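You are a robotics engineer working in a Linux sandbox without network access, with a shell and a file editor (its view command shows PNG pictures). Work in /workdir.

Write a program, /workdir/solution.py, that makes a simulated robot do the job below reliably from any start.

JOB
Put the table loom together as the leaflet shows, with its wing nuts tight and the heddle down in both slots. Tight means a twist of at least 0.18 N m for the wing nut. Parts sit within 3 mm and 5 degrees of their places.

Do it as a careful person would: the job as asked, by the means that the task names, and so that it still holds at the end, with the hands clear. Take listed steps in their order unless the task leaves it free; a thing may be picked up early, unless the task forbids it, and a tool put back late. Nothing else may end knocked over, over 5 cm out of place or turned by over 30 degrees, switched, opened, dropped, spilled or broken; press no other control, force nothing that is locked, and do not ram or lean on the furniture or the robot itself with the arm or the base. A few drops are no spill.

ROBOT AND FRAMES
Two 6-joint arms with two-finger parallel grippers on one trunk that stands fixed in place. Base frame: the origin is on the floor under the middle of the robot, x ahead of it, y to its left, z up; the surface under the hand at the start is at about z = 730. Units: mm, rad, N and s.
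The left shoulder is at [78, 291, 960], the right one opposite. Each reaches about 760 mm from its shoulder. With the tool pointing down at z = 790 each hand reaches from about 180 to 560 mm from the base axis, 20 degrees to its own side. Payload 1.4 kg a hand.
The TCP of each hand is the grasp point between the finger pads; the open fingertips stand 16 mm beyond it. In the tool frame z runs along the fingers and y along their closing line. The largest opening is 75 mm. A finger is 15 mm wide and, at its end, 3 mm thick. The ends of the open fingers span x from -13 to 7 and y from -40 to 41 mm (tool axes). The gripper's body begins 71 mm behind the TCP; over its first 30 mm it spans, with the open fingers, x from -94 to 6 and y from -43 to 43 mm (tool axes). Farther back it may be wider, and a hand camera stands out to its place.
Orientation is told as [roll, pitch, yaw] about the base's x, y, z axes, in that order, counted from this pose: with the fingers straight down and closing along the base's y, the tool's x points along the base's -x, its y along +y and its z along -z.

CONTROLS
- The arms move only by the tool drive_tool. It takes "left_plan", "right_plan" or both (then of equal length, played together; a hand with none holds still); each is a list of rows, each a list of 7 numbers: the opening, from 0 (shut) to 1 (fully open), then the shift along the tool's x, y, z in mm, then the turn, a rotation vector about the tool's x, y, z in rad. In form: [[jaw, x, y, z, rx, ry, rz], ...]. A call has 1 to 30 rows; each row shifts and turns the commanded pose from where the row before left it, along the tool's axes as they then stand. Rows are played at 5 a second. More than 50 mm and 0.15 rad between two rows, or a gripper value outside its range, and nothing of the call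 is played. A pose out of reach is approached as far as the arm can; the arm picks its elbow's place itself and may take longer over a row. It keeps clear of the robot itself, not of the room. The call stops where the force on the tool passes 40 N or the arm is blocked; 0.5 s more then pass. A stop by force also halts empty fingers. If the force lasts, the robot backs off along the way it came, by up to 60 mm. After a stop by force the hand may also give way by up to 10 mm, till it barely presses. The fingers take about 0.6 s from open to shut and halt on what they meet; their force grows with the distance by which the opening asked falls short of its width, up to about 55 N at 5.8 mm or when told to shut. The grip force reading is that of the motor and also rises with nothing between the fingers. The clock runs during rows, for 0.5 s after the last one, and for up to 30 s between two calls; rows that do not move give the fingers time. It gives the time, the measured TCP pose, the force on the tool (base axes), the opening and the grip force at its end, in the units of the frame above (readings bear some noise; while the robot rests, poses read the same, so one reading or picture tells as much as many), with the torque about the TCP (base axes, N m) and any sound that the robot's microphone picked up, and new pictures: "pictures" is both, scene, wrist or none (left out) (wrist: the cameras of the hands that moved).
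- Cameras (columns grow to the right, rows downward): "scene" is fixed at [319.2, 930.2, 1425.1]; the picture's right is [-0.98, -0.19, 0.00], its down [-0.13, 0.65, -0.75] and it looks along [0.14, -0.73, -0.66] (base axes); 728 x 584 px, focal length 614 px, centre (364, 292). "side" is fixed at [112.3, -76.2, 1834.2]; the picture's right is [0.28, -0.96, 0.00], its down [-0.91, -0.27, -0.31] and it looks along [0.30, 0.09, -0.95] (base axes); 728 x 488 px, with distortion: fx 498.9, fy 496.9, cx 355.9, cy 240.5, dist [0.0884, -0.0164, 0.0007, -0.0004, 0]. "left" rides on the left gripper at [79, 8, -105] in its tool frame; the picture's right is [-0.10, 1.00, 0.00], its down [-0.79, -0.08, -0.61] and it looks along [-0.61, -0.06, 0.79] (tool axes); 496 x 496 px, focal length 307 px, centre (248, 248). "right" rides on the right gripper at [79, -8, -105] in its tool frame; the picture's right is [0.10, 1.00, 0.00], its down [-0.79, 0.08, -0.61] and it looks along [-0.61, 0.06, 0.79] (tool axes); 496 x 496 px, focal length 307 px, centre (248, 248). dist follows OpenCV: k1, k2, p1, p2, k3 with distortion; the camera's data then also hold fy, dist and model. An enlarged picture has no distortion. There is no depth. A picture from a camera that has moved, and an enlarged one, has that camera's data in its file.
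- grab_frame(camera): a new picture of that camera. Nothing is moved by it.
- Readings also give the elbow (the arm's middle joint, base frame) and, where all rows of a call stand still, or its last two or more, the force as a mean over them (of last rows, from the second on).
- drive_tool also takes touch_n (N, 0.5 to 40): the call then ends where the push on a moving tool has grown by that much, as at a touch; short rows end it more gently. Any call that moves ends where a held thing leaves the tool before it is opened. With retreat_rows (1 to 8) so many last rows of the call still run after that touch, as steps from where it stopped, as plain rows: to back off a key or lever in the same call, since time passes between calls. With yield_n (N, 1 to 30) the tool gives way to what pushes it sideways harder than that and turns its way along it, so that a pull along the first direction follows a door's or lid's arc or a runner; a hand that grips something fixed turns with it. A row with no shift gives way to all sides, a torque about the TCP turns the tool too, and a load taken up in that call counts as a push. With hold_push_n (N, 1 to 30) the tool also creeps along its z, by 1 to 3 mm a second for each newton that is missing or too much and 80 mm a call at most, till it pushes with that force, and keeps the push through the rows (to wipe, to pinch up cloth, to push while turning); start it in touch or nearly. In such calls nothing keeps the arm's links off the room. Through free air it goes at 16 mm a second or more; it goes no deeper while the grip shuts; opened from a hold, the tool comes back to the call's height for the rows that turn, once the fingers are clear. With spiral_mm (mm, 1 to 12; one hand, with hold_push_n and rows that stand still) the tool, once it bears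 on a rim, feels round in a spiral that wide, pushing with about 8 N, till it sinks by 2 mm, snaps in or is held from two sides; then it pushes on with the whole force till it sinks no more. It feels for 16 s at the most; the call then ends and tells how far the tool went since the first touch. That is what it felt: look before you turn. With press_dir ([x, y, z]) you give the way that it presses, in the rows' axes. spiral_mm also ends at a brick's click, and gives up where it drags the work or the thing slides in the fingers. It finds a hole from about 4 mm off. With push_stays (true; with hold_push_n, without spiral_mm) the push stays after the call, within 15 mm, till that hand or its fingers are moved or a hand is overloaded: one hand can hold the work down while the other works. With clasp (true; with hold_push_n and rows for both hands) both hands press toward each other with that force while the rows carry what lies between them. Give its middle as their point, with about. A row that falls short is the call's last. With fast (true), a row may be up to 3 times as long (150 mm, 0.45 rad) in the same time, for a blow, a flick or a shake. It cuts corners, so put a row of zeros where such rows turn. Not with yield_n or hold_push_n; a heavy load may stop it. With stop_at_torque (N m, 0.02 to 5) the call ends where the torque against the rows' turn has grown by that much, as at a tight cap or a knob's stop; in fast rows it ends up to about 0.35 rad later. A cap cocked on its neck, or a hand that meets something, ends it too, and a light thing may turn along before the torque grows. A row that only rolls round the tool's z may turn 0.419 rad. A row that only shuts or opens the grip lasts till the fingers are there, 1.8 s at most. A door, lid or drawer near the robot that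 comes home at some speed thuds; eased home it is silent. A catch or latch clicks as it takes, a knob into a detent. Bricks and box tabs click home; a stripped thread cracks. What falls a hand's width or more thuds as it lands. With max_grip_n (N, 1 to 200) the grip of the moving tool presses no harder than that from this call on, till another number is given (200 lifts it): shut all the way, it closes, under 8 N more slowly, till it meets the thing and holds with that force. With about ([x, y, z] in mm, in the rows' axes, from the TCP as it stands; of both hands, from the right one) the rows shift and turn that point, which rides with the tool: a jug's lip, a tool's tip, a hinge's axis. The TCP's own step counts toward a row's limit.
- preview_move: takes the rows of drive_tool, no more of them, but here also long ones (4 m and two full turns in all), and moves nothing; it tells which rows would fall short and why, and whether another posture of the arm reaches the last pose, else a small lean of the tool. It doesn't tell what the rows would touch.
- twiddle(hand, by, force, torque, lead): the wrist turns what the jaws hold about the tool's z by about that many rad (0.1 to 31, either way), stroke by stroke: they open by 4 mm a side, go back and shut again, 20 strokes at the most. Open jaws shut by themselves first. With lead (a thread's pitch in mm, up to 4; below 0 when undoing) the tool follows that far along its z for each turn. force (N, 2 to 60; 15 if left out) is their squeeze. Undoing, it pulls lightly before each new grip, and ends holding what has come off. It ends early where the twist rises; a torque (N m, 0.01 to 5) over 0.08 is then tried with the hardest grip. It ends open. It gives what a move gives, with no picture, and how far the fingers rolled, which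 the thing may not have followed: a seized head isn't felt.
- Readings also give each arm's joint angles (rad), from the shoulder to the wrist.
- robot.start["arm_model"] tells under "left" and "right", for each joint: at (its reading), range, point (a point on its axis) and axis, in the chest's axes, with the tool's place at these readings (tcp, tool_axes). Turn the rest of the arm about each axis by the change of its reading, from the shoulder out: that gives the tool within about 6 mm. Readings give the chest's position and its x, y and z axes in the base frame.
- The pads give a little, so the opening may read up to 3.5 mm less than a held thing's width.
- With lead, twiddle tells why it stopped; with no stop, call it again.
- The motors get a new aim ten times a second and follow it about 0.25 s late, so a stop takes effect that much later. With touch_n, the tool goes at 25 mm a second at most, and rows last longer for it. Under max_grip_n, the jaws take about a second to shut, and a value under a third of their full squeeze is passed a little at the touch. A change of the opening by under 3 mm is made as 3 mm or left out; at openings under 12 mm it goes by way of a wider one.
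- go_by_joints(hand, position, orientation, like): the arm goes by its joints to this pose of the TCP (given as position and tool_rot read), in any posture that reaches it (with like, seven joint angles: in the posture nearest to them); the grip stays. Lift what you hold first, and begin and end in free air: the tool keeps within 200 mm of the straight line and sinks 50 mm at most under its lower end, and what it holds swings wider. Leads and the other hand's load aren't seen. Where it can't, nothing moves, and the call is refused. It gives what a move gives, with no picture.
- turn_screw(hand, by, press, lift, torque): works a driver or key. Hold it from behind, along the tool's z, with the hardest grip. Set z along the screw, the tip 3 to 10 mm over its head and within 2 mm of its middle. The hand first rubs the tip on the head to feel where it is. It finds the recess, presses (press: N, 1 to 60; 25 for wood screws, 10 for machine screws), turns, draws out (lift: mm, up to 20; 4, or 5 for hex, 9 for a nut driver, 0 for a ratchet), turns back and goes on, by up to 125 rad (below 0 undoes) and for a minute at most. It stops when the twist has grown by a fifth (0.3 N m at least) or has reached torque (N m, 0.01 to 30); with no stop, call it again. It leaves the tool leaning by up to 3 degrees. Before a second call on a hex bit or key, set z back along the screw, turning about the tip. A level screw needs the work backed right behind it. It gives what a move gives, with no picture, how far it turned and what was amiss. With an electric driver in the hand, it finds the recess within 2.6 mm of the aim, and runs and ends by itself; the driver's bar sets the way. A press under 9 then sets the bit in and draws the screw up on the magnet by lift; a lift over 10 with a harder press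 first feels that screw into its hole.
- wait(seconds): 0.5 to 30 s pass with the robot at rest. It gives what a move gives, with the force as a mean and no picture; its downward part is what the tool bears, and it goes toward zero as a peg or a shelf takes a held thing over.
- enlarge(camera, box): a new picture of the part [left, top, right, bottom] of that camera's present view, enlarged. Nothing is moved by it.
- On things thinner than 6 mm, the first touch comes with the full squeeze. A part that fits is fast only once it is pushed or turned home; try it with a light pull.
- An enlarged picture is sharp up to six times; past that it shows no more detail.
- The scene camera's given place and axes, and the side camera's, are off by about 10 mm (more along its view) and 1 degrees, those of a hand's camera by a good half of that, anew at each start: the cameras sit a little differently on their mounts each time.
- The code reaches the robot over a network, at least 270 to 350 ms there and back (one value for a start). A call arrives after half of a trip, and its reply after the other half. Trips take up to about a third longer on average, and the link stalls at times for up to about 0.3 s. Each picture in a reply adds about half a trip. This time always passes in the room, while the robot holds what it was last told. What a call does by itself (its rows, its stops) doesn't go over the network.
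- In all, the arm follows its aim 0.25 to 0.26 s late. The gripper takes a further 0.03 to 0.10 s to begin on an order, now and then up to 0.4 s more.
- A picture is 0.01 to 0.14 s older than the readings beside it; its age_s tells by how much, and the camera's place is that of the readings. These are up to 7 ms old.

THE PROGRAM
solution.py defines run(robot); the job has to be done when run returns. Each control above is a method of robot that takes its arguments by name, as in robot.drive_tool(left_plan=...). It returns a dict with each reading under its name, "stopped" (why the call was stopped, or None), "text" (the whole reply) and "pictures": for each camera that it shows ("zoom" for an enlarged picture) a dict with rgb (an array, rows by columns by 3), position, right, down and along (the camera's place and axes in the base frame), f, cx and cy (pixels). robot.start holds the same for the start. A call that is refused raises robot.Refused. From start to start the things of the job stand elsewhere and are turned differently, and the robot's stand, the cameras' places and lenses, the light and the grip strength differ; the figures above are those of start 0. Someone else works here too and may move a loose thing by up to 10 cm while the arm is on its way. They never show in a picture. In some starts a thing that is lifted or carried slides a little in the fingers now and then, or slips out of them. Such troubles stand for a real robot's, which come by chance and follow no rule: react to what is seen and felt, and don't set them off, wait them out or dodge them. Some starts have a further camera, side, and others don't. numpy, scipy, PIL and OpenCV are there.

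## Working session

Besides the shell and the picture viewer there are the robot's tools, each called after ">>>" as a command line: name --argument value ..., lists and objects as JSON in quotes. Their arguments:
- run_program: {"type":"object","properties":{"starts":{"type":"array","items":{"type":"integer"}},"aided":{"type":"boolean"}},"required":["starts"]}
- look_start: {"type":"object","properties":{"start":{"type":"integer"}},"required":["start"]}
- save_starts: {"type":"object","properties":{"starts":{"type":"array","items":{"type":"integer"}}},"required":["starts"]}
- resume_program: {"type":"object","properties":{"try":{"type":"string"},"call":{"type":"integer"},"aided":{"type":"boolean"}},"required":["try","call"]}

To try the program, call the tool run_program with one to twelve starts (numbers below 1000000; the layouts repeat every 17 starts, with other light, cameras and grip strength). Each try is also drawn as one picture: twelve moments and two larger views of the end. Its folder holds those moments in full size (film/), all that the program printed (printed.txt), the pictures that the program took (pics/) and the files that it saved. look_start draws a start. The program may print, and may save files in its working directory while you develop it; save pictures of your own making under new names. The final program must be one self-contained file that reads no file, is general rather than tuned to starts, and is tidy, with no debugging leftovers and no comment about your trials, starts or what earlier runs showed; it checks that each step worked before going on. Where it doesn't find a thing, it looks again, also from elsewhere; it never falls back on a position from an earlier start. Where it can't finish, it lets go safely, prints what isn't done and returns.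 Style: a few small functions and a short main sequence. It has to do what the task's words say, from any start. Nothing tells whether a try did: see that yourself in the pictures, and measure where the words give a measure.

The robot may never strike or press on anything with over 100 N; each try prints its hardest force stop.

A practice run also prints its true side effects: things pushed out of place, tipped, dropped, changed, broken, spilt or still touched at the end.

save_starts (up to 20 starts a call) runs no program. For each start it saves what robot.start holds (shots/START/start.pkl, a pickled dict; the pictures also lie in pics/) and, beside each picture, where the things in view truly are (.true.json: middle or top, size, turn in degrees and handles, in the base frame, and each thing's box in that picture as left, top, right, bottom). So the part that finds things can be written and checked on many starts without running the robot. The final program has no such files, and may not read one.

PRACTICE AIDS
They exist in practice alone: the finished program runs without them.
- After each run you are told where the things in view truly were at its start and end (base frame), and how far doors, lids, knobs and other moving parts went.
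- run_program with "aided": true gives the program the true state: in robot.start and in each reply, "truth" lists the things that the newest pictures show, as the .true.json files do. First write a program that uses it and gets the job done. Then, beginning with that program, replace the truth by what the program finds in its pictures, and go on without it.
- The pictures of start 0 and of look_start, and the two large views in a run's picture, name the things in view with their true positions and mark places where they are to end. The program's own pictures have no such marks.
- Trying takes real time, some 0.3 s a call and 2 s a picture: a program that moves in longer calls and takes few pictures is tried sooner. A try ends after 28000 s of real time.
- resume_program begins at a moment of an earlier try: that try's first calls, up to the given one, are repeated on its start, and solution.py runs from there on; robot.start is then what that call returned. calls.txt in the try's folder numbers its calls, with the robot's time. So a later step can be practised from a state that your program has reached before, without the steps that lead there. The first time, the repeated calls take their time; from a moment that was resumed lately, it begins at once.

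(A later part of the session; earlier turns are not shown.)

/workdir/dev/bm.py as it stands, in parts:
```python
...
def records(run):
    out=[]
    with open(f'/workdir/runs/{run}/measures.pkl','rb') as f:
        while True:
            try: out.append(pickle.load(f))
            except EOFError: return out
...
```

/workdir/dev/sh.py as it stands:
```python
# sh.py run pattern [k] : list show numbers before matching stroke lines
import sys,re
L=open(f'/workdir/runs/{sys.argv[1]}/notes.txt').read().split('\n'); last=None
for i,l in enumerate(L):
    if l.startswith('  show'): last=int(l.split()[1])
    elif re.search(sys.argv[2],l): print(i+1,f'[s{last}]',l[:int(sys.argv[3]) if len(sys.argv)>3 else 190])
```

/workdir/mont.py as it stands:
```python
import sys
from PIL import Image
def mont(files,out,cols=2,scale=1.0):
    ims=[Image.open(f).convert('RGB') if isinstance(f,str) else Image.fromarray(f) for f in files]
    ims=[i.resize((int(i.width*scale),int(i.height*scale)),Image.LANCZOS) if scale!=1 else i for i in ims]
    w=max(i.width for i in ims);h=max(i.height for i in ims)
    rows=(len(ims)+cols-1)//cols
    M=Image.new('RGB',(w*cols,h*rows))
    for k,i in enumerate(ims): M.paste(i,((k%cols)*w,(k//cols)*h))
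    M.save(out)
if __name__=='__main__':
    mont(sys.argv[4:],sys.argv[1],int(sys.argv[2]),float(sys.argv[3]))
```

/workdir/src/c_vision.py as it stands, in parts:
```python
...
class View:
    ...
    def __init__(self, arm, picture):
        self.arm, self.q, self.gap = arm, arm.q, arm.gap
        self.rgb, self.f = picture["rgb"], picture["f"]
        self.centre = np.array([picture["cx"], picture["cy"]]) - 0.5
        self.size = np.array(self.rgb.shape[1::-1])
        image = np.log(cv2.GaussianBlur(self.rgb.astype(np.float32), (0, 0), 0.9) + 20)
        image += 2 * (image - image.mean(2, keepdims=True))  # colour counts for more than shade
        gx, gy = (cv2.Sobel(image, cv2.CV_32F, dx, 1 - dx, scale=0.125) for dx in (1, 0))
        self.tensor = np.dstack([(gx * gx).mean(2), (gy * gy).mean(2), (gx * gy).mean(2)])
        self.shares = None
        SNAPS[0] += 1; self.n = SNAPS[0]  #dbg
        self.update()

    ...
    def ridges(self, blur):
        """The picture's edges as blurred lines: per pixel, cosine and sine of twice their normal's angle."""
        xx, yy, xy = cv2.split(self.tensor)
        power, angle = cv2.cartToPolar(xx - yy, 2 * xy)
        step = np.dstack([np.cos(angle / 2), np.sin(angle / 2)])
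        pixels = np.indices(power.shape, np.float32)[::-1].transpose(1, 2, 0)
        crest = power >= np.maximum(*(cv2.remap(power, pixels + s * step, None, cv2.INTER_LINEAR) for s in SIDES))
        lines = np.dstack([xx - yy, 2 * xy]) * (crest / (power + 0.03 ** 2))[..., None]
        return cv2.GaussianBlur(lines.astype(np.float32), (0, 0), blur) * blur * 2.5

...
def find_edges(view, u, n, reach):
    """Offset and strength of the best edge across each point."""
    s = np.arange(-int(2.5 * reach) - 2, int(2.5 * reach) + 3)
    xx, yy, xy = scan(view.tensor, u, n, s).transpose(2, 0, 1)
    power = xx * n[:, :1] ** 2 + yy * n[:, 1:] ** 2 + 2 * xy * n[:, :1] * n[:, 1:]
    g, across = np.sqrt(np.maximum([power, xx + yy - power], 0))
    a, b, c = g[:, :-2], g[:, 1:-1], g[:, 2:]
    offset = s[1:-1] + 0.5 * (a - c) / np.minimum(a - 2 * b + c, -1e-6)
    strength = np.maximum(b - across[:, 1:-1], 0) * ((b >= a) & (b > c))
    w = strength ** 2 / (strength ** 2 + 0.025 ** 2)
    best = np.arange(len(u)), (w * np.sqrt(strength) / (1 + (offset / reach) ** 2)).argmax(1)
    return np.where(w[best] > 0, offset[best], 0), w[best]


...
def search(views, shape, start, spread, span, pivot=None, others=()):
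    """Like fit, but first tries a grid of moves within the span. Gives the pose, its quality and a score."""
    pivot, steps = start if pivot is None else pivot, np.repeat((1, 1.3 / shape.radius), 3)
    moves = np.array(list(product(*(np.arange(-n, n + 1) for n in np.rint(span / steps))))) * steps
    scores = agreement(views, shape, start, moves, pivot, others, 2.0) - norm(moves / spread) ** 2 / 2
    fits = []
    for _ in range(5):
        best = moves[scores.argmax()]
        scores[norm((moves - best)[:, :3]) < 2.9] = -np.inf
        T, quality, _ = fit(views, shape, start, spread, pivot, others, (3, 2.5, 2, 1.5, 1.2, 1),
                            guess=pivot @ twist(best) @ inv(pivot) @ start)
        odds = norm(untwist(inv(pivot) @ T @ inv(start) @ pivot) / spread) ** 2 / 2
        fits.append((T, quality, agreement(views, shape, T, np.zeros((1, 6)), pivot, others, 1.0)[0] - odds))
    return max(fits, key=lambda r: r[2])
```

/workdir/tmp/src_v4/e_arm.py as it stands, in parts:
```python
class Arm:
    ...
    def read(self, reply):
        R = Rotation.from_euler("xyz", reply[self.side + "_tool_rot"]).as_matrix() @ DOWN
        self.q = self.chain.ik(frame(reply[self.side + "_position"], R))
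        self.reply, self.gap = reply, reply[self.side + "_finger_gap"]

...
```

```bash
cd /workdir; python - <<'E'
s=open('src/c_vision.py').read()
s=s.replace('0.9) + 20)','0.9) + 150)').replace('0.03 ** 2','0.013 ** 2').replace('0.025 ** 2','0.011 ** 2').replace('(3, 2.5, 2, 1.5, 1.2, 1)','(3, 2.5, 2, 2, 1.5, 1.5)')
open('src/c_vision.py','w').write(s)
s=open('src/b_tparts.py').read()
s=s.replace('(79 * a','(77.5 * a')
open('src/b_tparts.py','w').write(s)
E
grep -n "heddle\|TROUBLE" runs/034_start16/notes.txt | cut -c1-260 | head -50; ls runs/034_start16/bench*; python dev/sh.py 034_start16 "heddle|at grasp|gripped|lifted" 200 | tail -48
```

```text
20:found heddle [532.  77.] 0.52
21:spare heddle [481.  94.] 0.29
22:spare heddle [258. 311.] 0.24
679:PLAN heddle left [532.  77.] [342.  73. 755.] 0.0 -1.1 call 797 t 661.42
680:inspect heddle [4.36 2.31 0.02] 0.07 0.73 0
682:inspect heddle [-1.39 -0.49  0.01] 0.01 0.68 0
685:inspect heddle [ 1.84 -3.77  0.  ] -0.1 0.57 0
688:inspect heddle [1.32 2.16 0.  ] 1.58 0.35 0
691:inspect heddle [ 1.4  -2.56 -0.01] -0.8 0.48 0
694:TROUBLE the hand does not get at the heddle call 807 bed[342, 69, 770] 0/0; riser[446, -17, 757] -111/0; riser[237, -16, 757] -5/0; riser[238, 155, 757] 11/0; riser[448, 154, 757] -85/0; rail[237, 70, 780] 179/0; rail[447, 68, 780] 180/0; beam[342, 154, 79
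696:found heddle [538.  83.] 0.5
697:spare heddle [486.  69.] 0.26
698:PLAN heddle left [538.  83.] [342.  75. 755.] 0.0 -1.04 call 838 t 709.12
699:inspect heddle [ 0.02 -1.1   0.  ] 0.69 0.45 0
701:inspect heddle [-5.13 -4.22  0.01] -0.9 0.58 0
704:inspect heddle [ 0.53 -0.51 -0.01] 0.13 0.59 0
715:stroke heddle 0 [-1.43  1.69  9.73  0.17 -1.96  0.39] [ 6.35 13.11] F [-1.2, 1.4, 13.2] err [-2.6  0.6  6.7  6. ]
719:stroke heddle 1 [-1.73 -0.21 10.79 -0.14 -1.38 -0.4 ] [ 8.4  13.19] F [-2.1, 0.9, 15.4] err [-3.5  0.9  7.8  6. ]
723:stroke heddle 2 [-2.3  -0.22 10.07  0.51 -0.41 -0.57] [ 9.36 10.78] F [-3.0, 1.3, 15.4] err [-3.5  0.5  7.1  6. ]
727:stroke heddle 3 [-3.11 -0.07  8.71  1.1   0.65 -0.74] [9.85 7.57] F [-2.6, -0.4, 14.2] err [-3.7  0.3  5.7  6. ]
731:stroke heddle 4 [-4.02  0.12  7.05  0.97  1.78 -0.5 ] [10.13  3.98] F [-2.1, 0.4, 13.7] err [-4.  -0.5  4.   6. ]
735:stroke heddle 5 [-2.98 -0.36  4.42  0.62  1.49  0.51] [6.99 1.85] F [-2.6, -0.5, 12.0] err [-3.1 -1.7  1.4  7. ]
739:stroke heddle 6 [-6.2  -0.33 -0.7   1.53  5.03  0.09] [ 7.98 -9.38] F [-3.8, -0.5, 10.1] err [-4.2 -1.2 -3.8  7. ]
743:stroke heddle 7 [-8.73  0.59 -0.97  1.71  8.08  0.06] [ 12.94 -14.89] F [-6.5, -0.2, 7.8] err [-5.  -1.4 -6.3  6. ]
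747:stroke heddle 8 [-7.51  0.56 -2.37  2.05  8.38  0.18] [ 12.06 -16.79] F [-6.3, -0.5, 8.2] err [-4.6 -1.6 -8.8  5. ]
751:stroke heddle 9 [-5.85  1.46 -1.98  2.11  6.21 -0.57] [  8.74 -12.71] F [-9.4, -0.1, 7.9] err [ -5.2  -1.8 -11.2   4. ]
755:stroke heddle 10 [-2.2   0.69  7.08  2.11  6.88  0.29] [18.93 -4.77] F [-7.7, -0.6, 9.1] err [ -4.1  -1.6 -11.2   4. ]
759:stroke heddle 11 [-0.7   0.5   9.43  2.25  8.52  0.37] [24.08 -5.22] F [-6.5, -1.4, 7.8] err [ -3.7  -1.8 -10.   10. ]
763:stroke heddle 12 [-1.68  0.68  9.29  2.3  10.82  0.04] [27.87 -9.29] F [-7.5, -0.1, 5.0] err [-3.3 -1.7 -9.3 14. ]
767:stroke heddle 13 [-1.48 -0.44  9.53  2.61 11.21  0.78] [28.73 -9.68] F [-6.0, -1.4, 7.4] err [-2.9 -1.9 -9.2 14. ]
771:stroke heddle 14 [-1.69  0.63 10.41  2.93 11.83  0.37] [30.68 -9.85] F [-7.4, -0.6, 6.9] err [-3.7 -2.1 -8.4 15. ]
775:stroke heddle 15 [-1.66  1.19  8.72  2.72 11.11  0.02] [ 27.79 -10.36] F [-6.0, -3.2, 6.5] err [-3.1 -1.5 -9.  14. ]
779:stroke heddle 16 [-1.18  0.45 11.18  2.95 11.63  0.28] [31.11 -8.75] F [-5.5, -0.2, 6.8] err [-3.3 -1.4 -8.6 15. ]
783:stroke heddle 17 [-0.76  1.07 11.02  2.89 11.22 -0.14] [30.27 -8.24] F [-6.0, -2.4, 6.8] err [-2.1 -1.8 -8.7 14. ]
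784:TROUBLE the heddle does not go on call 889 bed[349, 68, 770] -1/0; riser[453, -19, 757] -111/0; riser[243, -16, 757] -5/0; riser[245, 155, 757] 11/0; riser[456, 152, 757] -86/0; rail[244, 70, 780] 179/0; rail[454, 67, 780] 179/0; beam[350, 154, 793] -1/0; 
788:inspect heddle [-5.31 -3.51  0.  ] 1.04 0.21 0
791:TROUBLE the arm was stopped on its way call 920 bed[350, 68, 770] -1/0; riser[453, -19, 757] -111/0; riser[244, -16, 757] -6/0; riser[246, 155, 757] 11/0; riser[456, 151, 757] -86/0; rail[245, 70, 780] 179/0; rail[455, 66, 780] 179/0; beam[351, 153, 793] -
793:TROUBLE the arm was stopped on its way call 928 bed[350, 68, 770] -1/0; riser[453, -19, 757] -111/0; riser[244, -16, 757] -6/0; riser[246, 155, 757] 11/0; riser[456, 151, 757] -86/0; rail[245, 70, 780] 179/0; rail[455, 66, 780] 179/0; beam[351, 153, 793] -
796:TROUBLE the arm was stopped on its way call 935 bed[350, 68, 770] -1/0; riser[453, -19, 757] -111/0; riser[244, -16, 757] -6/0; riser[246, 155, 757] 11/0; riser[456, 151, 757] -86/0; rail[245, 70, 780] 179/0; rail[455, 66, 780] 179/0; beam[351, 153, 793] -
804:TROUBLE the arm was stopped on its way call 941 bed[350, 68, 770] -1/0; riser[453, -19, 757] -111/0; riser[244, -16, 757] -6/0; riser[246, 155, 757] 11/0; riser[456, 151, 757] -86/0; rail[245, 70, 780] 179/0; rail[455, 66, 780] 179/0; beam[351, 153, 793] -
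832:TROUBLE the arm was stopped on its way call 973 bed[350, 68, 770] -1/0; riser[453, -19, 757] -111/0; riser[244, -16, 757] -6/0; riser[246, 155, 757] 11/0; riser[456, 151, 757] -86/0; rail[245, 70, 780] 179/0; rail[455, 66, 780] 179/0; beam[351, 153, 793] -
846:END bed[350, 68, 770] -1/0; riser[453, -19, 757] -111/0; riser[244, -16, 757] -6/0; riser[246, 155, 757] 11/0; riser[456, 151, 757] -86/0; rail[245, 70, 780] 179/0; rail[455, 66, 780] 179/0; beam[351, 153, 793] -1/0; beam[348, -17, 793] -1/0; block[455, 67
runs/034_start16/bench123.pkl
runs/034_start16/bench149.pkl
runs/034_start16/bench176.pkl
runs/034_start16/bench201.pkl
runs/034_start16/bench216.pkl
runs/034_start16/bench243.pkl
runs/034_start16/bench262.pkl
runs/034_start16/bench287.pkl
runs/034_start16/bench310.pkl
runs/034_start16/bench365.pkl
runs/034_start16/bench388.pkl
runs/034_start16/bench457.pkl
runs/034_start16/bench480.pkl
runs/034_start16/bench53.pkl
runs/034_start16/bench604.pkl
runs/034_start16/bench638.pkl
runs/034_start16/bench727.pkl
runs/034_start16/bench73.pkl
runs/034_start16/bench751.pkl
runs/034_start16/bench772.pkl
runs/034_start16/bench797.pkl
runs/034_start16/bench838.pkl
runs/034_start16/bench99.pkl
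662 [s154] lifted 21.4
679 [s158] PLAN heddle left [532.  77.] [342.  73. 755.] 0.0 -1.1 call 797 t 661.42
680 [s158] inspect heddle [4.36 2.31 0.02] 0.07 0.73 0
682 [s159] inspect heddle [-1.39 -0.49  0.01] 0.01 0.68 0
684 [s160] at grasp [ 6.92 -5.19  7.49] [ 8.27 -4.68  7.45] F [-4.9, 1.9, -0.6]
685 [s160] inspect heddle [ 1.84 -3.77  0.  ] -0.1 0.57 0
687 [s161] at grasp [ 3.47 -3.73 -1.05] [ 6.5  -3.68  2.72] F [8.3, -3.4, -0.7]
688 [s161] inspect heddle [1.32 2.16 0.  ] 1.58 0.35 0
690 [s162] at grasp [-7.72  6.64  5.96] [-2.73  0.69  9.1 ] F [6.7, -2.5, -2.8]
691 [s162] inspect heddle [ 1.4  -2.56 -0.01] -0.8 0.48 0
693 [s163] at grasp [ 2.88 -3.54 -8.15] [-0.44 -1.1  -7.96] F [9.2, -5.0, 3.4]
694 [s163] TROUBLE the hand does not get at the heddle call 807 bed[342, 69, 770] 0/0; riser[446, -17, 757] -111/0; riser[237, -16, 757] -5/0; riser[238, 155, 757] 11/0; riser[448, 154, 757] -85/0; rail[237, 70,
696 [s163] found heddle [538.  83.] 0.5
697 [s163] spare heddle [486.  69.] 0.26
698 [s163] PLAN heddle left [538.  83.] [342.  75. 755.] 0.0 -1.04 call 838 t 709.12
699 [s163] inspect heddle [ 0.02 -1.1   0.  ] 0.69 0.45 0
701 [s164] inspect heddle [-5.13 -4.22  0.01] -0.9 0.58 0
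703 [s165] at grasp [-1.38 -5.57  5.71] [ 2.94 -1.26  5.66] F [2.6, -1.5, 1.3]
704 [s165] inspect heddle [ 0.53 -0.51 -0.01] 0.13 0.59 0
706 [s166] at grasp [ 0.22 -0.33 -0.49] [ 2.1  -0.82  4.02] F [6.6, -2.6, -0.7]
707 [s166] gripped 7.0 8.0
708 [s166] lifted 7.0
715 [s168] stroke heddle 0 [-1.43  1.69  9.73  0.17 -1.96  0.39] [ 6.35 13.11] F [-1.2, 1.4, 13.2] err [-2.6  0.6  6.7  6. ]
719 [s169] stroke heddle 1 [-1.73 -0.21 10.79 -0.14 -1.38 -0.4 ] [ 8.4  13.19] F [-2.1, 0.9, 15.4] err [-3.5  0.9  7.8  6. ]
723 [s170] stroke heddle 2 [-2.3  -0.22 10.07  0.51 -0.41 -0.57] [ 9.36 10.78] F [-3.0, 1.3, 15.4] err [-3.5  0.5  7.1  6. ]
727 [s171] stroke heddle 3 [-3.11 -0.07  8.71  1.1   0.65 -0.74] [9.85 7.57] F [-2.6, -0.4, 14.2] err [-3.7  0.3  5.7  6. ]
731 [s172] stroke heddle 4 [-4.02  0.12  7.05  0.97  1.78 -0.5 ] [10.13  3.98] F [-2.1, 0.4, 13.7] err [-4.  -0.5  4.   6. ]
735 [s173] stroke heddle 5 [-2.98 -0.36  4.42  0.62  1.49  0.51] [6.99 1.85] F [-2.6, -0.5, 12.0] err [-3.1 -1.7  1.4  7. ]
739 [s174] stroke heddle 6 [-6.2  -0.33 -0.7   1.53  5.03  0.09] [ 7.98 -9.38] F [-3.8, -0.5, 10.1] err [-4.2 -1.2 -3.8  7. ]
743 [s175] stroke heddle 7 [-8.73  0.59 -0.97  1.71  8.08  0.06] [ 12.94 -14.89] F [-6.5, -0.2, 7.8] err [-5.  -1.4 -6.3  6. ]
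747 [s176] stroke heddle 8 [-7.51  0.56 -2.37  2.05  8.38  0.18] [ 12.06 -16.79] F [-6.3, -0.5, 8.2] err [-4.6 -1.6 -8.8  5. ]
751 [s177] stroke heddle 9 [-5.85  1.46 -1.98  2.11  6.21 -0.57] [  8.74 -12.71] F [-9.4, -0.1, 7.9] err [ -5.2  -1.8 -11.2   4. ]
755 [s178] stroke heddle 10 [-2.2   0.69  7.08  2.11  6.88  0.29] [18.93 -4.77] F [-7.7, -0.6, 9.1] err [ -4.1  -1.6 -11.2   4. ]
759 [s179] stroke heddle 11 [-0.7   0.5   9.43  2.25  8.52  0.37] [24.08 -5.22] F [-6.5, -1.4, 7.8] err [ -3.7  -1.8 -10.   10. ]
763 [s180] stroke heddle 12 [-1.68  0.68  9.29  2.3  10.82  0.04] [27.87 -9.29] F [-7.5, -0.1, 5.0] err [-3.3 -1.7 -9.3 14. ]
767 [s181] stroke heddle 13 [-1.48 -0.44  9.53  2.61 11.21  0.78] [28.73 -9.68] F [-6.0, -1.4, 7.4] err [-2.9 -1.9 -9.2 14. ]
771 [s182] stroke heddle 14 [-1.69  0.63 10.41  2.93 11.83  0.37] [30.68 -9.85] F [-7.4, -0.6, 6.9] err [-3.7 -2.1 -8.4 15. ]
775 [s183] stroke heddle 15 [-1.66  1.19  8.72  2.72 11.11  0.02] [ 27.79 -10.36] F [-6.0, -3.2, 6.5] err [-3.1 -1.5 -9.  14. ]
779 [s184] stroke heddle 16 [-1.18  0.45 11.18  2.95 11.63  0.28] [31.11 -8.75] F [-5.5, -0.2, 6.8] err [-3.3 -1.4 -8.6 15. ]
783 [s185] stroke heddle 17 [-0.76  1.07 11.02  2.89 11.22 -0.14] [30.27 -8.24] F [-6.0, -2.4, 6.8] err [-2.1 -1.8 -8.7 14. ]
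784 [s185] TROUBLE the heddle does not go on call 889 bed[349, 68, 770] -1/0; riser[453, -19, 757] -111/0; riser[243, -16, 757] -5/0; riser[245, 155, 757] 11/0; riser[456, 152, 757] -86/0; rail[244, 70, 780] 179
788 [s186] inspect heddle [-5.31 -3.51  0.  ] 1.04 0.21 0
791 [s187] TROUBLE the arm was stopped on its way call 920 bed[350, 68, 770] -1/0; riser[453, -19, 757] -111/0; riser[244, -16, 757] -6/0; riser[246, 155, 757] 11/0; riser[456, 151, 757] -86/0; rail[245, 70, 780
793 [s187] TROUBLE the arm was stopped on its way call 928 bed[350, 68, 770] -1/0; riser[453, -19, 757] -111/0; riser[244, -16, 757] -6/0; riser[246, 155, 757] 11/0; riser[456, 151, 757] -86/0; rail[245, 70, 780
796 [s187] TROUBLE the arm was stopped on its way call 935 bed[350, 68, 770] -1/0; riser[453, -19, 757] -111/0; riser[244, -16, 757] -6/0; riser[246, 155, 757] 11/0; riser[456, 151, 757] -86/0; rail[245, 70, 780
804 [s187] TROUBLE the arm was stopped on its way call 941 bed[350, 68, 770] -1/0; riser[453, -19, 757] -111/0; riser[244, -16, 757] -6/0; riser[246, 155, 757] 11/0; riser[456, 151, 757] -86/0; rail[245, 70, 780
832 [s187] TROUBLE the arm was stopped on its way call 973 bed[350, 68, 770] -1/0; riser[453, -19, 757] -111/0; riser[244, -16, 757] -6/0; riser[246, 155, 757] 11/0; riser[456, 151, 757] -86/0; rail[245, 70, 780
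846 [s187] END bed[350, 68, 770] -1/0; riser[453, -19, 757] -111/0; riser[244, -16, 757] -6/0; riser[246, 155, 757] 11/0; riser[456, 151, 757] -86/0; rail[245, 70, 780] 179/0; rail[455, 66, 780] 179/0; beam[351,
```

```bash
cd /workdir; python mont.py tmp/a.png 3 1 runs/034_start16/show_{159,160,161,162,166,167,168,171,176}.jpg; sed -n 705,716p runs/034_start16/notes.txt | cut -c1-200; grep -n "^#79[89]\|^#80[0-3]" -A12 runs/034_start16/replies.txt | grep -i "^.*#\|left_pos\|left_tool\|left_joint\|left_force" | cut -c1-150
```

```text
  show 166
at grasp [ 0.22 -0.33 -0.49] [ 2.1  -0.82  4.02] F [6.6, -2.6, -0.7]
gripped 7.0 8.0
lifted 7.0
   held 0.59 [-0.07  1.   -8.41  0.03  5.25  0.58] 7.0
   bed 0.55 [-1.3  -1.77  0.02  0.04  0.12 -0.07]
  show 167
   held 0.46 [  0.46   1.37 -11.     0.25   3.33   0.28] 7.0
   bed 0.55 [ 0.42 -0.29 -1.08  0.07  0.05  0.16]
  show 168
stroke heddle 0 [-1.43  1.69  9.73  0.17 -1.96  0.39] [ 6.35 13.11] F [-1.2, 1.4, 13.2] err [-2.6  0.6  6.7  6. ]
   held 0.51 [  1.25   1.69 -12.19   1.01   1.36   0.15] 7.0
12012:#798 drive_tool [('left_plan', 11)]
12014-left_position: [544.7, 113.6, 864.3]
12015-left_tool_rot: [0.072, -0.061, -1.676]
12016-left_force: [-9.2, 4.5, -3.0]
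12020-left_joint angles: [0.436, 1.162, 0.0, 0.483, 1.407, 1.538, -1.236]
12033:#800 drive_tool [('left_plan', 17)]
12035-left_position: [532.7, 122.1, 800.3]
12036-left_tool_rot: [-0.007, -0.033, -1.672]
12037-left_force: [-4.9, 1.9, -0.6]
12041-left_joint angles: [0.431, 1.194, 0.0, 0.679, 1.265, 1.538, -1.241]
12054:#802 drive_tool [('left_plan', 19)]
12056-left_position: [538.1, 116.7, 810.2]
12057-left_tool_rot: [-0.003, -0.035, -1.675]
12058-left_force: [8.3, -3.4, -0.7]
12062-left_joint angles: [0.436, 1.257, 0.0, 0.513, 1.363, 1.538, -1.239]
```

View /workdir/tmp/a.png

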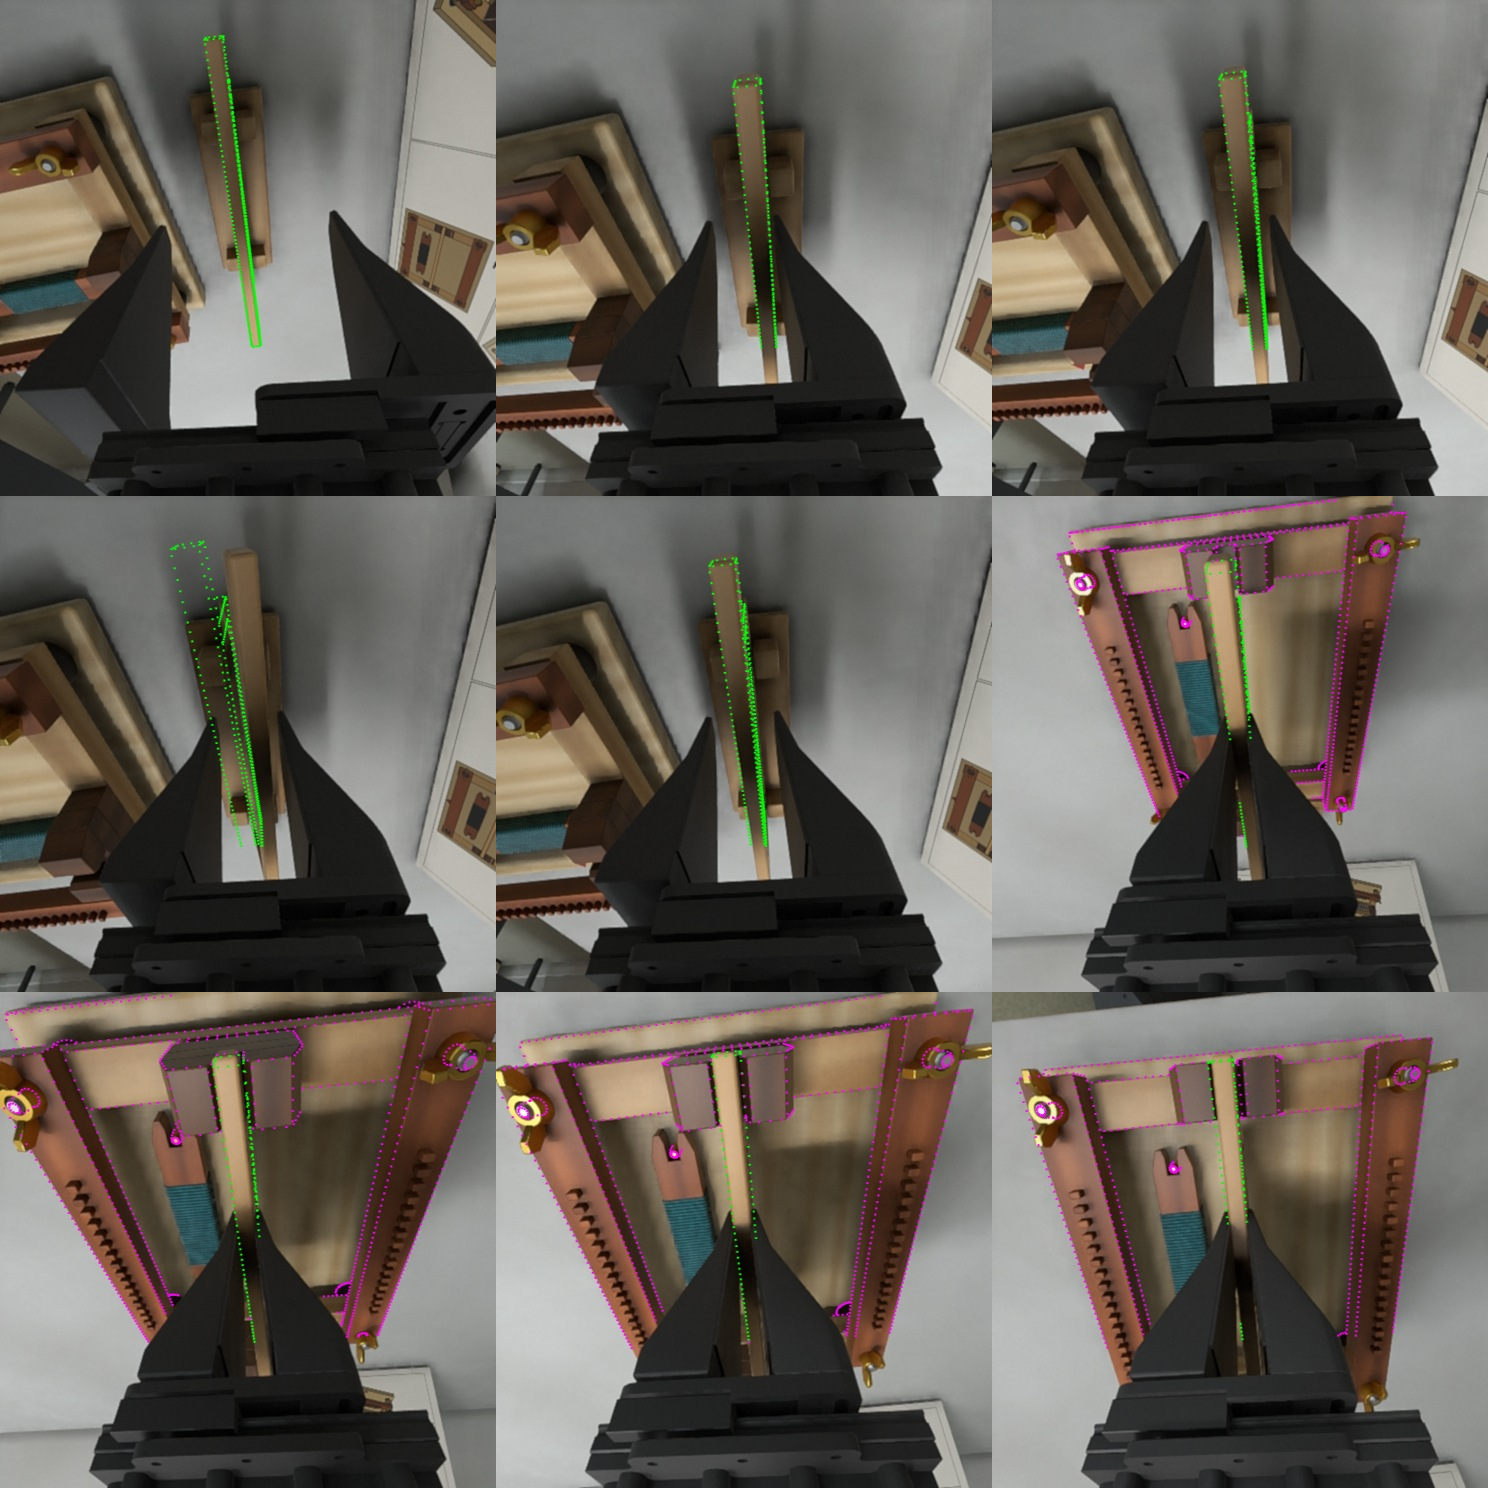

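```bash
cd /workdir; cat > dev/hd1.py <<'E'
exec(open('/workdir/dev/bm.py').read())
R=[r for r in records('034_start16') if r['kind']=='heddle']
for r in R[:4]:
    print(r['call'],[t for t in r['truth'] if 'heddle' in t['name'] and 'block' not in t['name']])
E
python dev/hd1.py; grep -o "heddle\[[^;]*" runs/034_start16/notes.txt; grep -n "^#83[89]\|^#84[0-9]\|^#85[0-3]" -A12 runs/034_start16/replies.txt | grep -i "#8\|left_pos\|left_tool\|left_joint a\|left_force\|left_wrist" | cut -d- -f2- | cut -c1-100 | paste - - - - - - | cut -c1-330
```

```text
852 [{'name': 'rigid heddle', 'centre': [339.0, 70.0, 864.0], 'size': [232.0, 8.0, 68.0], 'yaw': 0.0, 'tilt': 1, 'foot_top_z': [828.0, 899.0]}]
854 [{'name': 'rigid heddle', 'centre': [342.0, 70.0, 806.0], 'size': [232.0, 8.0, 68.0], 'yaw': 0.0, 'tilt': 6, 'foot_top_z': [760.0, 852.0]}]
856 [{'name': 'rigid heddle', 'centre': [343.0, 68.0, 806.0], 'size': [232.0, 8.0, 68.0], 'yaw': -1.0, 'tilt': 6, 'foot_top_z': [760.0, 852.0]}]
858 [{'name': 'rigid heddle', 'centre': [343.0, 68.0, 806.0], 'size': [232.0, 8.0, 68.0], 'yaw': -1.0, 'tilt': 6, 'foot_top_z': [760.0, 852.0]}]
heddle[539, 74, 772] -96/11
heddle[357, 69, 822] -1/14
heddle[573, 66, 751] -102/61
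heddle[573, 66, 751] -102/61
heddle[573, 66, 751] -102/61
heddle[573, 66, 751] -102/61
heddle[573, 66, 751] -102/61
heddle[573, 66, 751] -102/61
12518:#839 drive_tool [('right_plan', 30)]	left_position: [205.6, 433.4, 999.7]	left_tool_rot: [-0.033, -0.063, 0.591]	left_force: [1.4, 0.5, 0.0]	left_wrist_torque: [-0.02, 0.0, -0.02]	left_joint angles: [-0.744, -0.168, 0.0, 1.892, 1.361, 1.529, -0.152]
12539:#840 drive_tool [('right_plan', 9)]	left_position: [205.6, 433.3, 999.7]	left_tool_rot: [-0.033, -0.063, 0.591]	left_force: [0.9, 0.4, 1.1]	left_wrist_torque: [0.01, -0.02, 0.0]	left_joint angles: [-0.744, -0.168, 0.0, 1.892, 1.361, 1.529, -0.152]
12560:#841 drive_tool [('left_plan', 30)]	left_position: [534.2, 182.2, 892.7]	left_tool_rot: [0.023, -0.063, -1.464]	left_force: [-11.2, 2.9, -2.1]	left_wrist_torque: [-0.05, -0.08, 0.02]	left_joint angles: [0.309, 1.019, 0.0, 0.644, 1.433, 1.522, -1.154]
12581:#842 drive_tool [('left_plan', 5)]	left_position: [539.3, 123.1, 867.1]	left_tool_rot: [0.042, -0.065, -1.681]	left_force: [-7.4, 3.6, -0.7]	left_wrist_torque: [-0.06, -0.08, 0.04]	left_joint angles: [0.419, 1.134, 0.0, 0.524, 1.422, 1.522, -1.258]
12602:#844 drive_tool [('left_plan', 17)]	left_position: [540.0, 121.2, 802.4]	left_tool_rot: [0.012, -0.05, -1.667]	left_force: [2.6, -1.5, 1.3]	left_wrist_torque: [0.03, 0.01, -0.01]	left_joint angles: [0.424, 1.206, 0.0, 0.642, 1.265, 1.527, -1.243]
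12623:#846 drive_tool [('left_plan', 19)]	left_position: [538.5, 115.6, 808.6]	left_tool_rot: [0.016, -0.049, -1.687]	left_force: [6.6, -2.6, -0.7]	left_wrist_torque: [0.05, 0.04, 0.05]	left_joint angles: [0.436, 1.201, 0.0, 0.627, 1.283, 1.529, -1.25]
12644:#848 drive_tool [('left_plan', 4), ('max_grip_n', 200)]	left_position: [539.0, 115.5, 808.7]	left_tool_rot: [0.017, -0.049, -1.687]	left_force: [6.1, -3.1, -0.5]	left_wrist_torque: [0.03, 0.06, 0.05]	left_joint angles: [0.436, 1.201, 0.0, 0.627, 1.281, 1.531, -1.251]
12667:#849 drive_tool [('left_plan', 7)]	left_position: [539.7, 114.9, 845.2]	left_tool_rot: [0.033, -0.054, -1.683]	left_force: [-1.5, 1.2, 0.1]	left_wrist_torque: [-0.01, 0.0, 0.02]	left_joint angles: [0.436, 1.185, 0.0, 0.513, 1.393, 1.531, -1.244]
12688:#850 drive_tool [('left_plan', 4), ('max_grip_n', 200)]	left_position: [539.6, 114.9, 845.0]	left_tool_rot: [0.033, -0.054, -1.683]	left_force: [-1.7, 1.0, 0.1]	left_wrist_torque: [0.01, -0.03, -0.02]	left_joint angles: [0.436, 1.187, 0.0, 0.513, 1.393, 1.531, -1.244]
12711:#851 drive_tool [('left_plan', 29)]	left_position: [288.5, 61.2, 901.4]	left_tool_rot: [-0.054, 0.004, -0.002]	left_force: [0.7, -1.1, 1.0]	left_wrist_torque: [0.04, 0.09, -0.04]	left_joint angles: [0.7, 0.353, 0.0, 1.724, 1.031, 1.527, 0.7]
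12732:#853 drive_tool [('left_plan', 20)]	left_position: [287.6, 59.3, 837.2]	left_tool_rot: [-0.051, -0.1, 0.014]	left_force: [-1.2, 1.4, 13.2]	left_wrist_torque: [0.14, -0.32, 0.05]	left_joint angles: [0.738, 0.379, 0.0, 1.951, 0.705, 1.602, 0.747]
```

```bash
cd /workdir; sed -n 676,692p runs/030_start6/notes.txt | cut -c1-200; echo ------; sed -n 190,203p runs/030_start13/notes.txt | cut -c1-200; echo; grep -n TROUBLE runs/03[04]_*/notes.txt | cut -c1-100
```

```text
HALT stopped in row 9 (left hand): the force on the tool changed by as much as was asked; the commanded pose now lies on the row's line, as far along as the tool got []
home 4 [ 2.39  2.03 33.91  1.5  -0.21  0.58] F [0.3, 1.1, -0.2] stopped in row 9 (left hand): the force on the tool changed by as much as was asked; the commanded pose now lies on the row's line, as f
TEXT 425 ["left joints allow a turn about the tool's z of: [2.793, -1.222]"]
TEXT 426 ["left joints allow a turn about the tool's z of: [2.793, -1.222]"]
HALT stopped in row 8 (left hand): the force on the tool changed by as much as was asked; the commanded pose now lies on the row's line, as far along as the tool got []
home 5 [ 1.9   2.12 33.87 -2.99 -0.43  0.89] F [1.7, -0.9, 0.2] stopped in row 8 (left hand): the force on the tool changed by as much as was asked; the commanded pose now lies on the row's line, as f
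TEXT 427 ["left joints allow a turn about the tool's z of: [2.793, -1.222]"]
TEXT 428 ["left joints allow a turn about the tool's z of: [2.793, -1.222]"]
HALT stopped in row 9 (left hand): the force on the tool changed by as much as was asked; the commanded pose now lies on the row's line, as far along as the tool got []
TROUBLE the rail sticks call 428 bed[470, 28, 770] -87/0; riser[391, -81, 757] -65/0; riser[379, 128, 757] 30/0; riser[549, 137, 757] 34/0; riser[560, -72, 757] 160/0; rail[475, -73, 821] 91/3; rail[4
TEXT 429 ["left joints allow a turn about the tool's z of: [2.094, -2.094]", 'heard: thud']
TEXT 430 ["left joints allow a turn about the tool's z of: [1.745, -2.443]"]
   held 0.38 [ 2.05  1.85  5.08 -0.41  0.69 -1.08] 22.9
  show 97
TEXT 432 ["left joints allow a turn about the tool's z of: [1.745, -2.443]", 'stops so far: 1, the hardest at 40 N']
HALT stopped in row 13 (left hand): the force on the tool passed its limit at 40 N (the readings are from after the stop); the commanded pose is now the measured one []
TEXT 433 ["left joints allow a turn about the tool's z of: [1.745, -2.443]", 'stops so far: 1, the hardest at 40 N']
------
inspect shuttle [-1.42 -0.6  -0.03] -0.39 0.42 0
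  show 13
TEXT 151 ["right joints allow a turn about the tool's z of: [0.873, -0.349]"]
inspect shuttle [-0.8   1.2  -0.02] -0.18 0.38 0
  show 14
at grasp [-0.54  1.38  0.63] [0.25 0.17 0.54]
TEXT 153 ["right joints allow a turn about the tool's z of: [0.873, -0.349]"]
gripped 30.3 30.7
TEXT 154 ["right joints allow a turn about the tool's z of: [0.698, -0.349]"]
HALT stopped in row 7 (right hand): the held thing left the tool; the commanded pose is now the measured one []
TEXT 155 ["right joints allow a turn about the tool's z of: [0.698, -0.349]"]
lifted 0.6
TROUBLE the shuttle is not in the hand call 155 bed[456, 102, 770] -92/0; riser[492, -408, 737] 33/0; riser[452, -360, 737] -83/0; riser[394, 457, 737] -130/0; riser[794, -228, 737] 78/0; rail[518, 39
TEXT 156 ["right joints allow a turn about the tool's z of: [0.698, -0.349]"]

runs/030_start0/notes.txt:930:TROUBLE the nut is not where it was call 565 bed[427, 194, 770] -96/0;
runs/030_start0/notes.txt:939:TROUBLE the arm was stopped on its way call 573 bed[427, 194, 770] -96
runs/030_start0/notes.txt:1646:TROUBLE a nut is not found call 1049 bed[425, 199, 770] -94/0; riser[
runs/030_start0/notes.txt:1702:TROUBLE the nut is not where it was call 1101 bed[425, 199, 770] -94/
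runs/030_start10/notes.txt:444:TROUBLE the rail sticks call 274 bed[420, 125, 770] -90/0; riser[335,
runs/030_start10/notes.txt:465:TROUBLE the arm was stopped on its way call 290 bed[420, 125, 770] -9
runs/030_start10/notes.txt:552:TROUBLE the rail sticks call 349 bed[420, 125, 770] -90/0; riser[335,
runs/030_start10/notes.txt:1005:TROUBLE the hand was stopped on its way down call 625 bed[420, 125, 
runs/030_start13/notes.txt:202:TROUBLE the shuttle is not in the hand call 155 bed[456, 102, 770] -9
runs/030_start13/notes.txt:213:TROUBLE the arm was stopped on its way call 165 bed[456, 102, 770] -9
runs/030_start13/notes.txt:584:TROUBLE the hand was stopped on its way down call 398 bed[456, 102, 7
runs/030_start13/notes.txt:663:TROUBLE the hand was stopped on its way down call 461 bed[456, 102, 7
runs/030_start2/notes.txt:295:TROUBLE the riser sticks call 193 bed[352, 180, 770] -8/0; riser[467, 
runs/030_start2/notes.txt:325:TROUBLE the arm was stopped on its way call 227 bed[352, 180, 770] -8/
runs/030_start2/notes.txt:348:TROUBLE the arm was stopped on its way call 258 bed[352, 180, 770] -8/
runs/030_start2/notes.txt:591:TROUBLE the rail sticks call 407 bed[352, 180, 770] -8/0; riser[467, 2
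runs/030_start6/notes.txt:406:TROUBLE the rail sticks call 256 bed[470, 28, 770] -87/0; riser[391, -
runs/030_start6/notes.txt:426:TROUBLE the arm was stopped on its way call 271 bed[470, 28, 770] -87/
runs/030_start6/notes.txt:520:TROUBLE the rail sticks call 330 bed[470, 28, 770] -87/0; riser[391, -
runs/030_start6/notes.txt:685:TROUBLE the rail sticks call 428 bed[470, 28, 770] -87/0; riser[391, -
runs/030_start7/notes.txt:462:TROUBLE the rail sticks call 274 bed[386, 69, 770] -92/0; riser[475, 1
runs/030_start7/notes.txt:482:TROUBLE the arm was stopped on its way call 289 bed[386, 69, 770] -92/
runs/030_start7/notes.txt:609:TROUBLE the rail does not go on call 361 bed[386, 69, 770] -92/0; rise
runs/030_start7/notes.txt:743:TROUBLE the rail does not go on call 439 bed[386, 69, 770] -92/0; rise
runs/034_start1/notes.txt:468:TROUBLE the nut is not on its bolt call 461 bed[330, 53, 770] -8/0; ri
runs/034_start1/notes.txt:543:TROUBLE the nut is not on its bolt call 523 bed[330, 53, 770] -8/0; ri
runs/034_start1/notes.txt:561:TROUBLE the arm was stopped on its way call 545 bed[330, 53, 770] -8/0
runs/034_start1/notes.txt:571:TROUBLE the arm was stopped on its way call 552 bed[330, 53, 770] -8/0
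runs/034_start1/notes.txt:827:TROUBLE the nut is not on its bolt call 746 bed[321, 41, 770] -3/0; ri
runs/034_start1/notes.txt:845:TROUBLE the arm was stopped on its way call 768 bed[321, 41, 770] -3/0
runs/034_start1/notes.txt:852:TROUBLE the arm was stopped on its way call 772 bed[321, 41, 770] -3/0
runs/034_start11/notes.txt:199:TROUBLE the rail is not where it was call 218 bed[453, -14, 770] 87/0
runs/034_start11/notes.txt:368:TROUBLE the beam does not go on call 364 bed[453, -14, 770] 87/0; ris
runs/034_start11/notes.txt:376:TROUBLE the arm was stopped on its way call 396 bed[453, -14, 770] 87
runs/034_start11/notes.txt:472:TROUBLE the beam does not go on call 480 bed[453, -14, 770] 87/0; ris
runs/034_start11/notes.txt:495:TROUBLE the beam is not in the hand call 529 bed[453, -14, 770] 87/0;
runs/034_start11/notes.txt:516:TROUBLE the beam is not in the hand call 569 bed[453, -14, 770] 87/0;
runs/034_start11/notes.txt:537:TROUBLE the beam is not in the hand call 609 bed[453, -14, 770] 87/0;
runs/034_start12/notes.txt:324:TROUBLE the rail does not go on call 325 bed[468, 129, 770] -98/0; ri
runs/034_start12/notes.txt:428:TROUBLE the rail does not go on call 412 bed[468, 129, 770] -98/0; ri
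runs/034_start12/notes.txt:532:TROUBLE the rail does not go on call 500 bed[468, 129, 770] -98/0; ri
runs/034_start12/notes.txt:636:TROUBLE the rail does not go on call 588 bed[468, 129, 770] -98/0; ri
runs/034_start12/notes.txt:960:TROUBLE the nut is not on its bolt call 902 bed[469, 130, 770] -97/0;
runs/034_start12/notes.txt:1044:TROUBLE the nut is not on its bolt call 1002 bed[470, 130, 770] -98/
runs/034_start12/notes.txt:1050:TROUBLE a nut is not found call 1034 bed[470, 130, 770] -98/0; riser
runs/034_start14/notes.txt:34:TROUBLE the shuttle is not where it was call 60 bed[470, 25, 770] -90/
runs/034_start14/notes.txt:214:TROUBLE the riser does not go on call 241 bed[470, 25, 770] -90/0; ri
runs/034_start14/notes.txt:278:TROUBLE the bed is not where it was call 311 bed[461, 19, 770] -94/0;
runs/034_start14/notes.txt:431:TROUBLE the riser does not go on call 463 bed[460, 18, 770] -95/0; ri
runs/034_start14/notes.txt:479:TROUBLE a riser is not found call 533 bed[460, 18, 770] -95/0; riser[
runs/034_start14/notes.txt:498:TROUBLE a riser is not found call 566 bed[460, 18, 770] -95/0; riser[
runs/034_start14/notes.txt:516:TROUBLE a riser is not found call 602 bed[460, 18, 770] -95/0; riser[
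runs/034_start15/notes.txt:1:TROUBLE the bed is not found call 53 bed[370, 89, 770] -90/0; riser[273
runs/034_start15/notes.txt:2:TROUBLE the bed is not found call 107 bed[370, 89, 770] -90/0; riser[27
runs/034_start15/notes.txt:3:TROUBLE the bed is not found call 162 bed[370, 89, 770] -90/0; riser[27
runs/034_start15/notes.txt:4:TROUBLE the bed is not found call 217 bed[370, 89, 770] -90/0; riser[27
runs/034_start15/notes.txt:41:TROUBLE the shuttle is not where it was call 285 bed[370, 89, 770] -90
runs/034_start15/notes.txt:49:TROUBLE the arm was stopped on its way call 290 bed[370, 89, 770] -90/
runs/034_start15/notes.txt:61:TROUBLE the arm was stopped on its way call 300 bed[370, 89, 770] -90/
runs/034_start16/notes.txt:694:TROUBLE the hand does not get at the heddle call 807 bed[342, 69, 770
runs/034_start16/notes.txt:784:TROUBLE the heddle does not go on call 889 bed[349, 68, 770] -1/0; ri
runs/034_start16/notes.txt:791:TROUBLE the arm was stopped on its way call 920 bed[350, 68, 770] -1/
runs/034_start16/notes.txt:793:TROUBLE the arm was stopped on its way call 928 bed[350, 68, 770] -1/
runs/034_start16/notes.txt:796:TROUBLE the arm was stopped on its way call 935 bed[350, 68, 770] -1/
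runs/034_start16/notes.txt:804:TROUBLE the arm was stopped on its way call 941 bed[350, 68, 770] -1/
runs/034_start16/notes.txt:832:TROUBLE the arm was stopped on its way call 973 bed[350, 68, 770] -1/
runs/034_start3/notes.txt:128:TROUBLE the riser does not go on call 144 bed[388, 97, 770] -99/0; ris
runs/034_start3/notes.txt:157:TROUBLE the riser is not where it was call 189 bed[388, 97, 770] -99/0
runs/034_start3/notes.txt:159:TROUBLE the arm was stopped on its way call 212 bed[388, 97, 770] -99/
runs/034_start3/notes.txt:161:TROUBLE the arm was stopped on its way call 220 bed[388, 97, 770] -99/
runs/034_start3/notes.txt:185:TROUBLE the riser is not where it was call 260 bed[388, 97, 770] -99/0
runs/034_start3/notes.txt:210:TROUBLE the riser is not where it was call 298 bed[388, 97, 770] -99/0
runs/034_start3/notes.txt:212:TROUBLE the arm was stopped on its way call 321 bed[388, 97, 770] -99/
runs/034_start7/notes.txt:201:TROUBLE the rail is not in its place call 230 bed[386, 69, 770] -92/0;
runs/034_start7/notes.txt:222:TROUBLE the rail is not where it was call 272 bed[386, 69, 770] -92/0;
runs/034_start7/notes.txt:224:TROUBLE the arm was stopped on its way call 295 bed[386, 69, 770] -92/
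runs/034_start7/notes.txt:226:TROUBLE the arm was stopped on its way call 303 bed[386, 69, 770] -92/
runs/034_start7/notes.txt:248:TROUBLE the rail is out of reach call 350 bed[386, 69, 770] -92/0; ris
runs/034_start7/notes.txt:261:TROUBLE the rail is out of reach call 382 bed[386, 69, 770] -92/0; ris
runs/034_start7/notes.txt:263:TROUBLE the arm was stopped on its way call 389 bed[386, 69, 770] -92/
runs/034_start8/notes.txt:307:TROUBLE the beam does not go on call 301 bed[346, 69, 770] -83/0; rise
runs/034_start8/notes.txt:546:TROUBLE the nut is not on its bolt call 563 bed[346, 69, 770] -83/0; r
runs/034_start8/notes.txt:548:TROUBLE the bed is not where it was call 595 bed[346, 69, 770] -83/0; 
runs/034_start8/notes.txt:550:TROUBLE the arm was stopped on its way call 602 bed[346, 69, 770] -83/
runs/034_start8/notes.txt:640:TROUBLE the nut does not go on call 705 bed[346, 69, 770] -83/0; riser
runs/034_start8/notes.txt:737:TROUBLE the nut does not go on call 817 bed[346, 69, 770] -83/0; riser
runs/034_start8/notes.txt:834:TROUBLE the nut does not go on call 930 bed[346, 69, 770] -83/0; riser
```

```bash
cd /workdir; for s in 11 14; do n=$(grep -n "TROUBLE the \(rail\|shuttle\) is not where" runs/034_start$s/notes.txt | head -1 | cut -d: -f1); echo "== $s"; sed -n "1,22p" runs/034_start$s/notes.txt | grep "found \(rail\|shuttle\)"; sed -n "$((n-6)),$((n+10))p" runs/034_start$s/notes.txt | cut -c1-700; done; ls runs/034_start11 | grep -v "show\|bench"
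```

```text
== 11
found rail [642. 315.] 0.42
found rail [653.  43.] 0.32
found shuttle [ 643. -260.] 0.67
misfit rail 0.58 [ 0.61 -0.34 -0.45 -0.03 -0.17  0.17]
  show 44
TRUE ['rail[460, 90, 780] -93/0']
PLAN rail left [653.  43.] [400. 380. 730.] 3.0 2.11 call 216 t 8915.04
inspect rail [-2.49 -0.15 -0.  ] 0.56 0.27 0
  show 45
TROUBLE the rail is not where it was call 218 bed[453, -14, 770] 87/0; riser[362, -115, 757] 8/0; riser[532, -125, 757] 13/0; riser[545, 85, 757] 151/0; riser[375, 96, 757] 48/0; rail[408, 297, 746] -82/0; rail[460, 90, 780] -93/0; beam[475, 155, 741] -2/0; beam[472, 219, 741] -4/0; block[604, -97, 751] 5/0; block[451, -357, 751] -171/0; heddle[659, 39, 772] -94/0; shuttle[492, -16, 759] -93/0; nut[301, -305, 739] 19/0; nut[394, -226, 739] 91/0; nut[386, -274, 739] -90/0
   bed 0.53 [-2.5  -3.04 -0.2  -0.01 -0.04  0.3 ]
found beam [481. 151.] 0.57
found beam [477. 217.] 0.48
found rail [411. 295.] 0.37
spare rail [726.  14.] 0.28
spare rail [654.  46.] 0.28
found block [ 608. -103.] 0.52
found block [ 450. -363.] 0.5
found nut [ 514. -401.] 0.42
found nut [ 303. -307.] 0.42
== 14
found rail [479. 388.] 0.53
found rail [494. 331.] 0.51
found shuttle [ 582. -225.] 0.73
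  show 1
inspect shuttle [-2.27 -0.9  -0.07] 0.19 0.3 0
  show 2
at grasp [-3.96 -0.56 -1.79] [-1.85  0.39 -7.74] F [-0.3, -0.2, 0.9]
inspect shuttle [-0.52 -1.22 -0.09] -0.72 0.25 0
  show 3
TROUBLE the shuttle is not where it was call 60 bed[470, 25, 770] -90/0; riser[561, -145, 737] -157/0; riser[420, -362, 737] 169/0; riser[324, -314, 737] -89/0; riser[459, -159, 737] 127/0; rail[500, 328, 746] -93/0; rail[484, 385, 746] -92/0; beam[502, 453, 741] 179/0; beam[553, 246, 741] -6/0; block[394, -441, 751] -163/0; block[449, -248, 751] -132/0; heddle[653, 46, 772] -83/0; shuttle[591, -227, 739] -163/0; nut[321, 43, 739] -155/0; nut[717, -155, 739] -51/0; nut[365, -248, 739] -93/0
   bed 0.46 [ 0.46  1.56 -0.27 -0.1  -0.01 -0.2 ]
found beam [547. 249.] 0.67
found beam [498. 456.] 0.65
found rail [494. 331.] 0.53
found rail [479. 388.] 0.51
spare rail [704.  51.] 0.29
spare rail [632.  63.] 0.29
spare rail [711. -60.] 0.16
spare rail [647. -55.] 0.16
found shuttle [ 581. -226.] 0.73
bare0.png
bare1.png
bare3.png
bare4.png
bare5.png
bare6.png
calls.txt
film
film.png
measures.pkl
notes.txt
pics
printed.txt
replies.txt
solution.py
```

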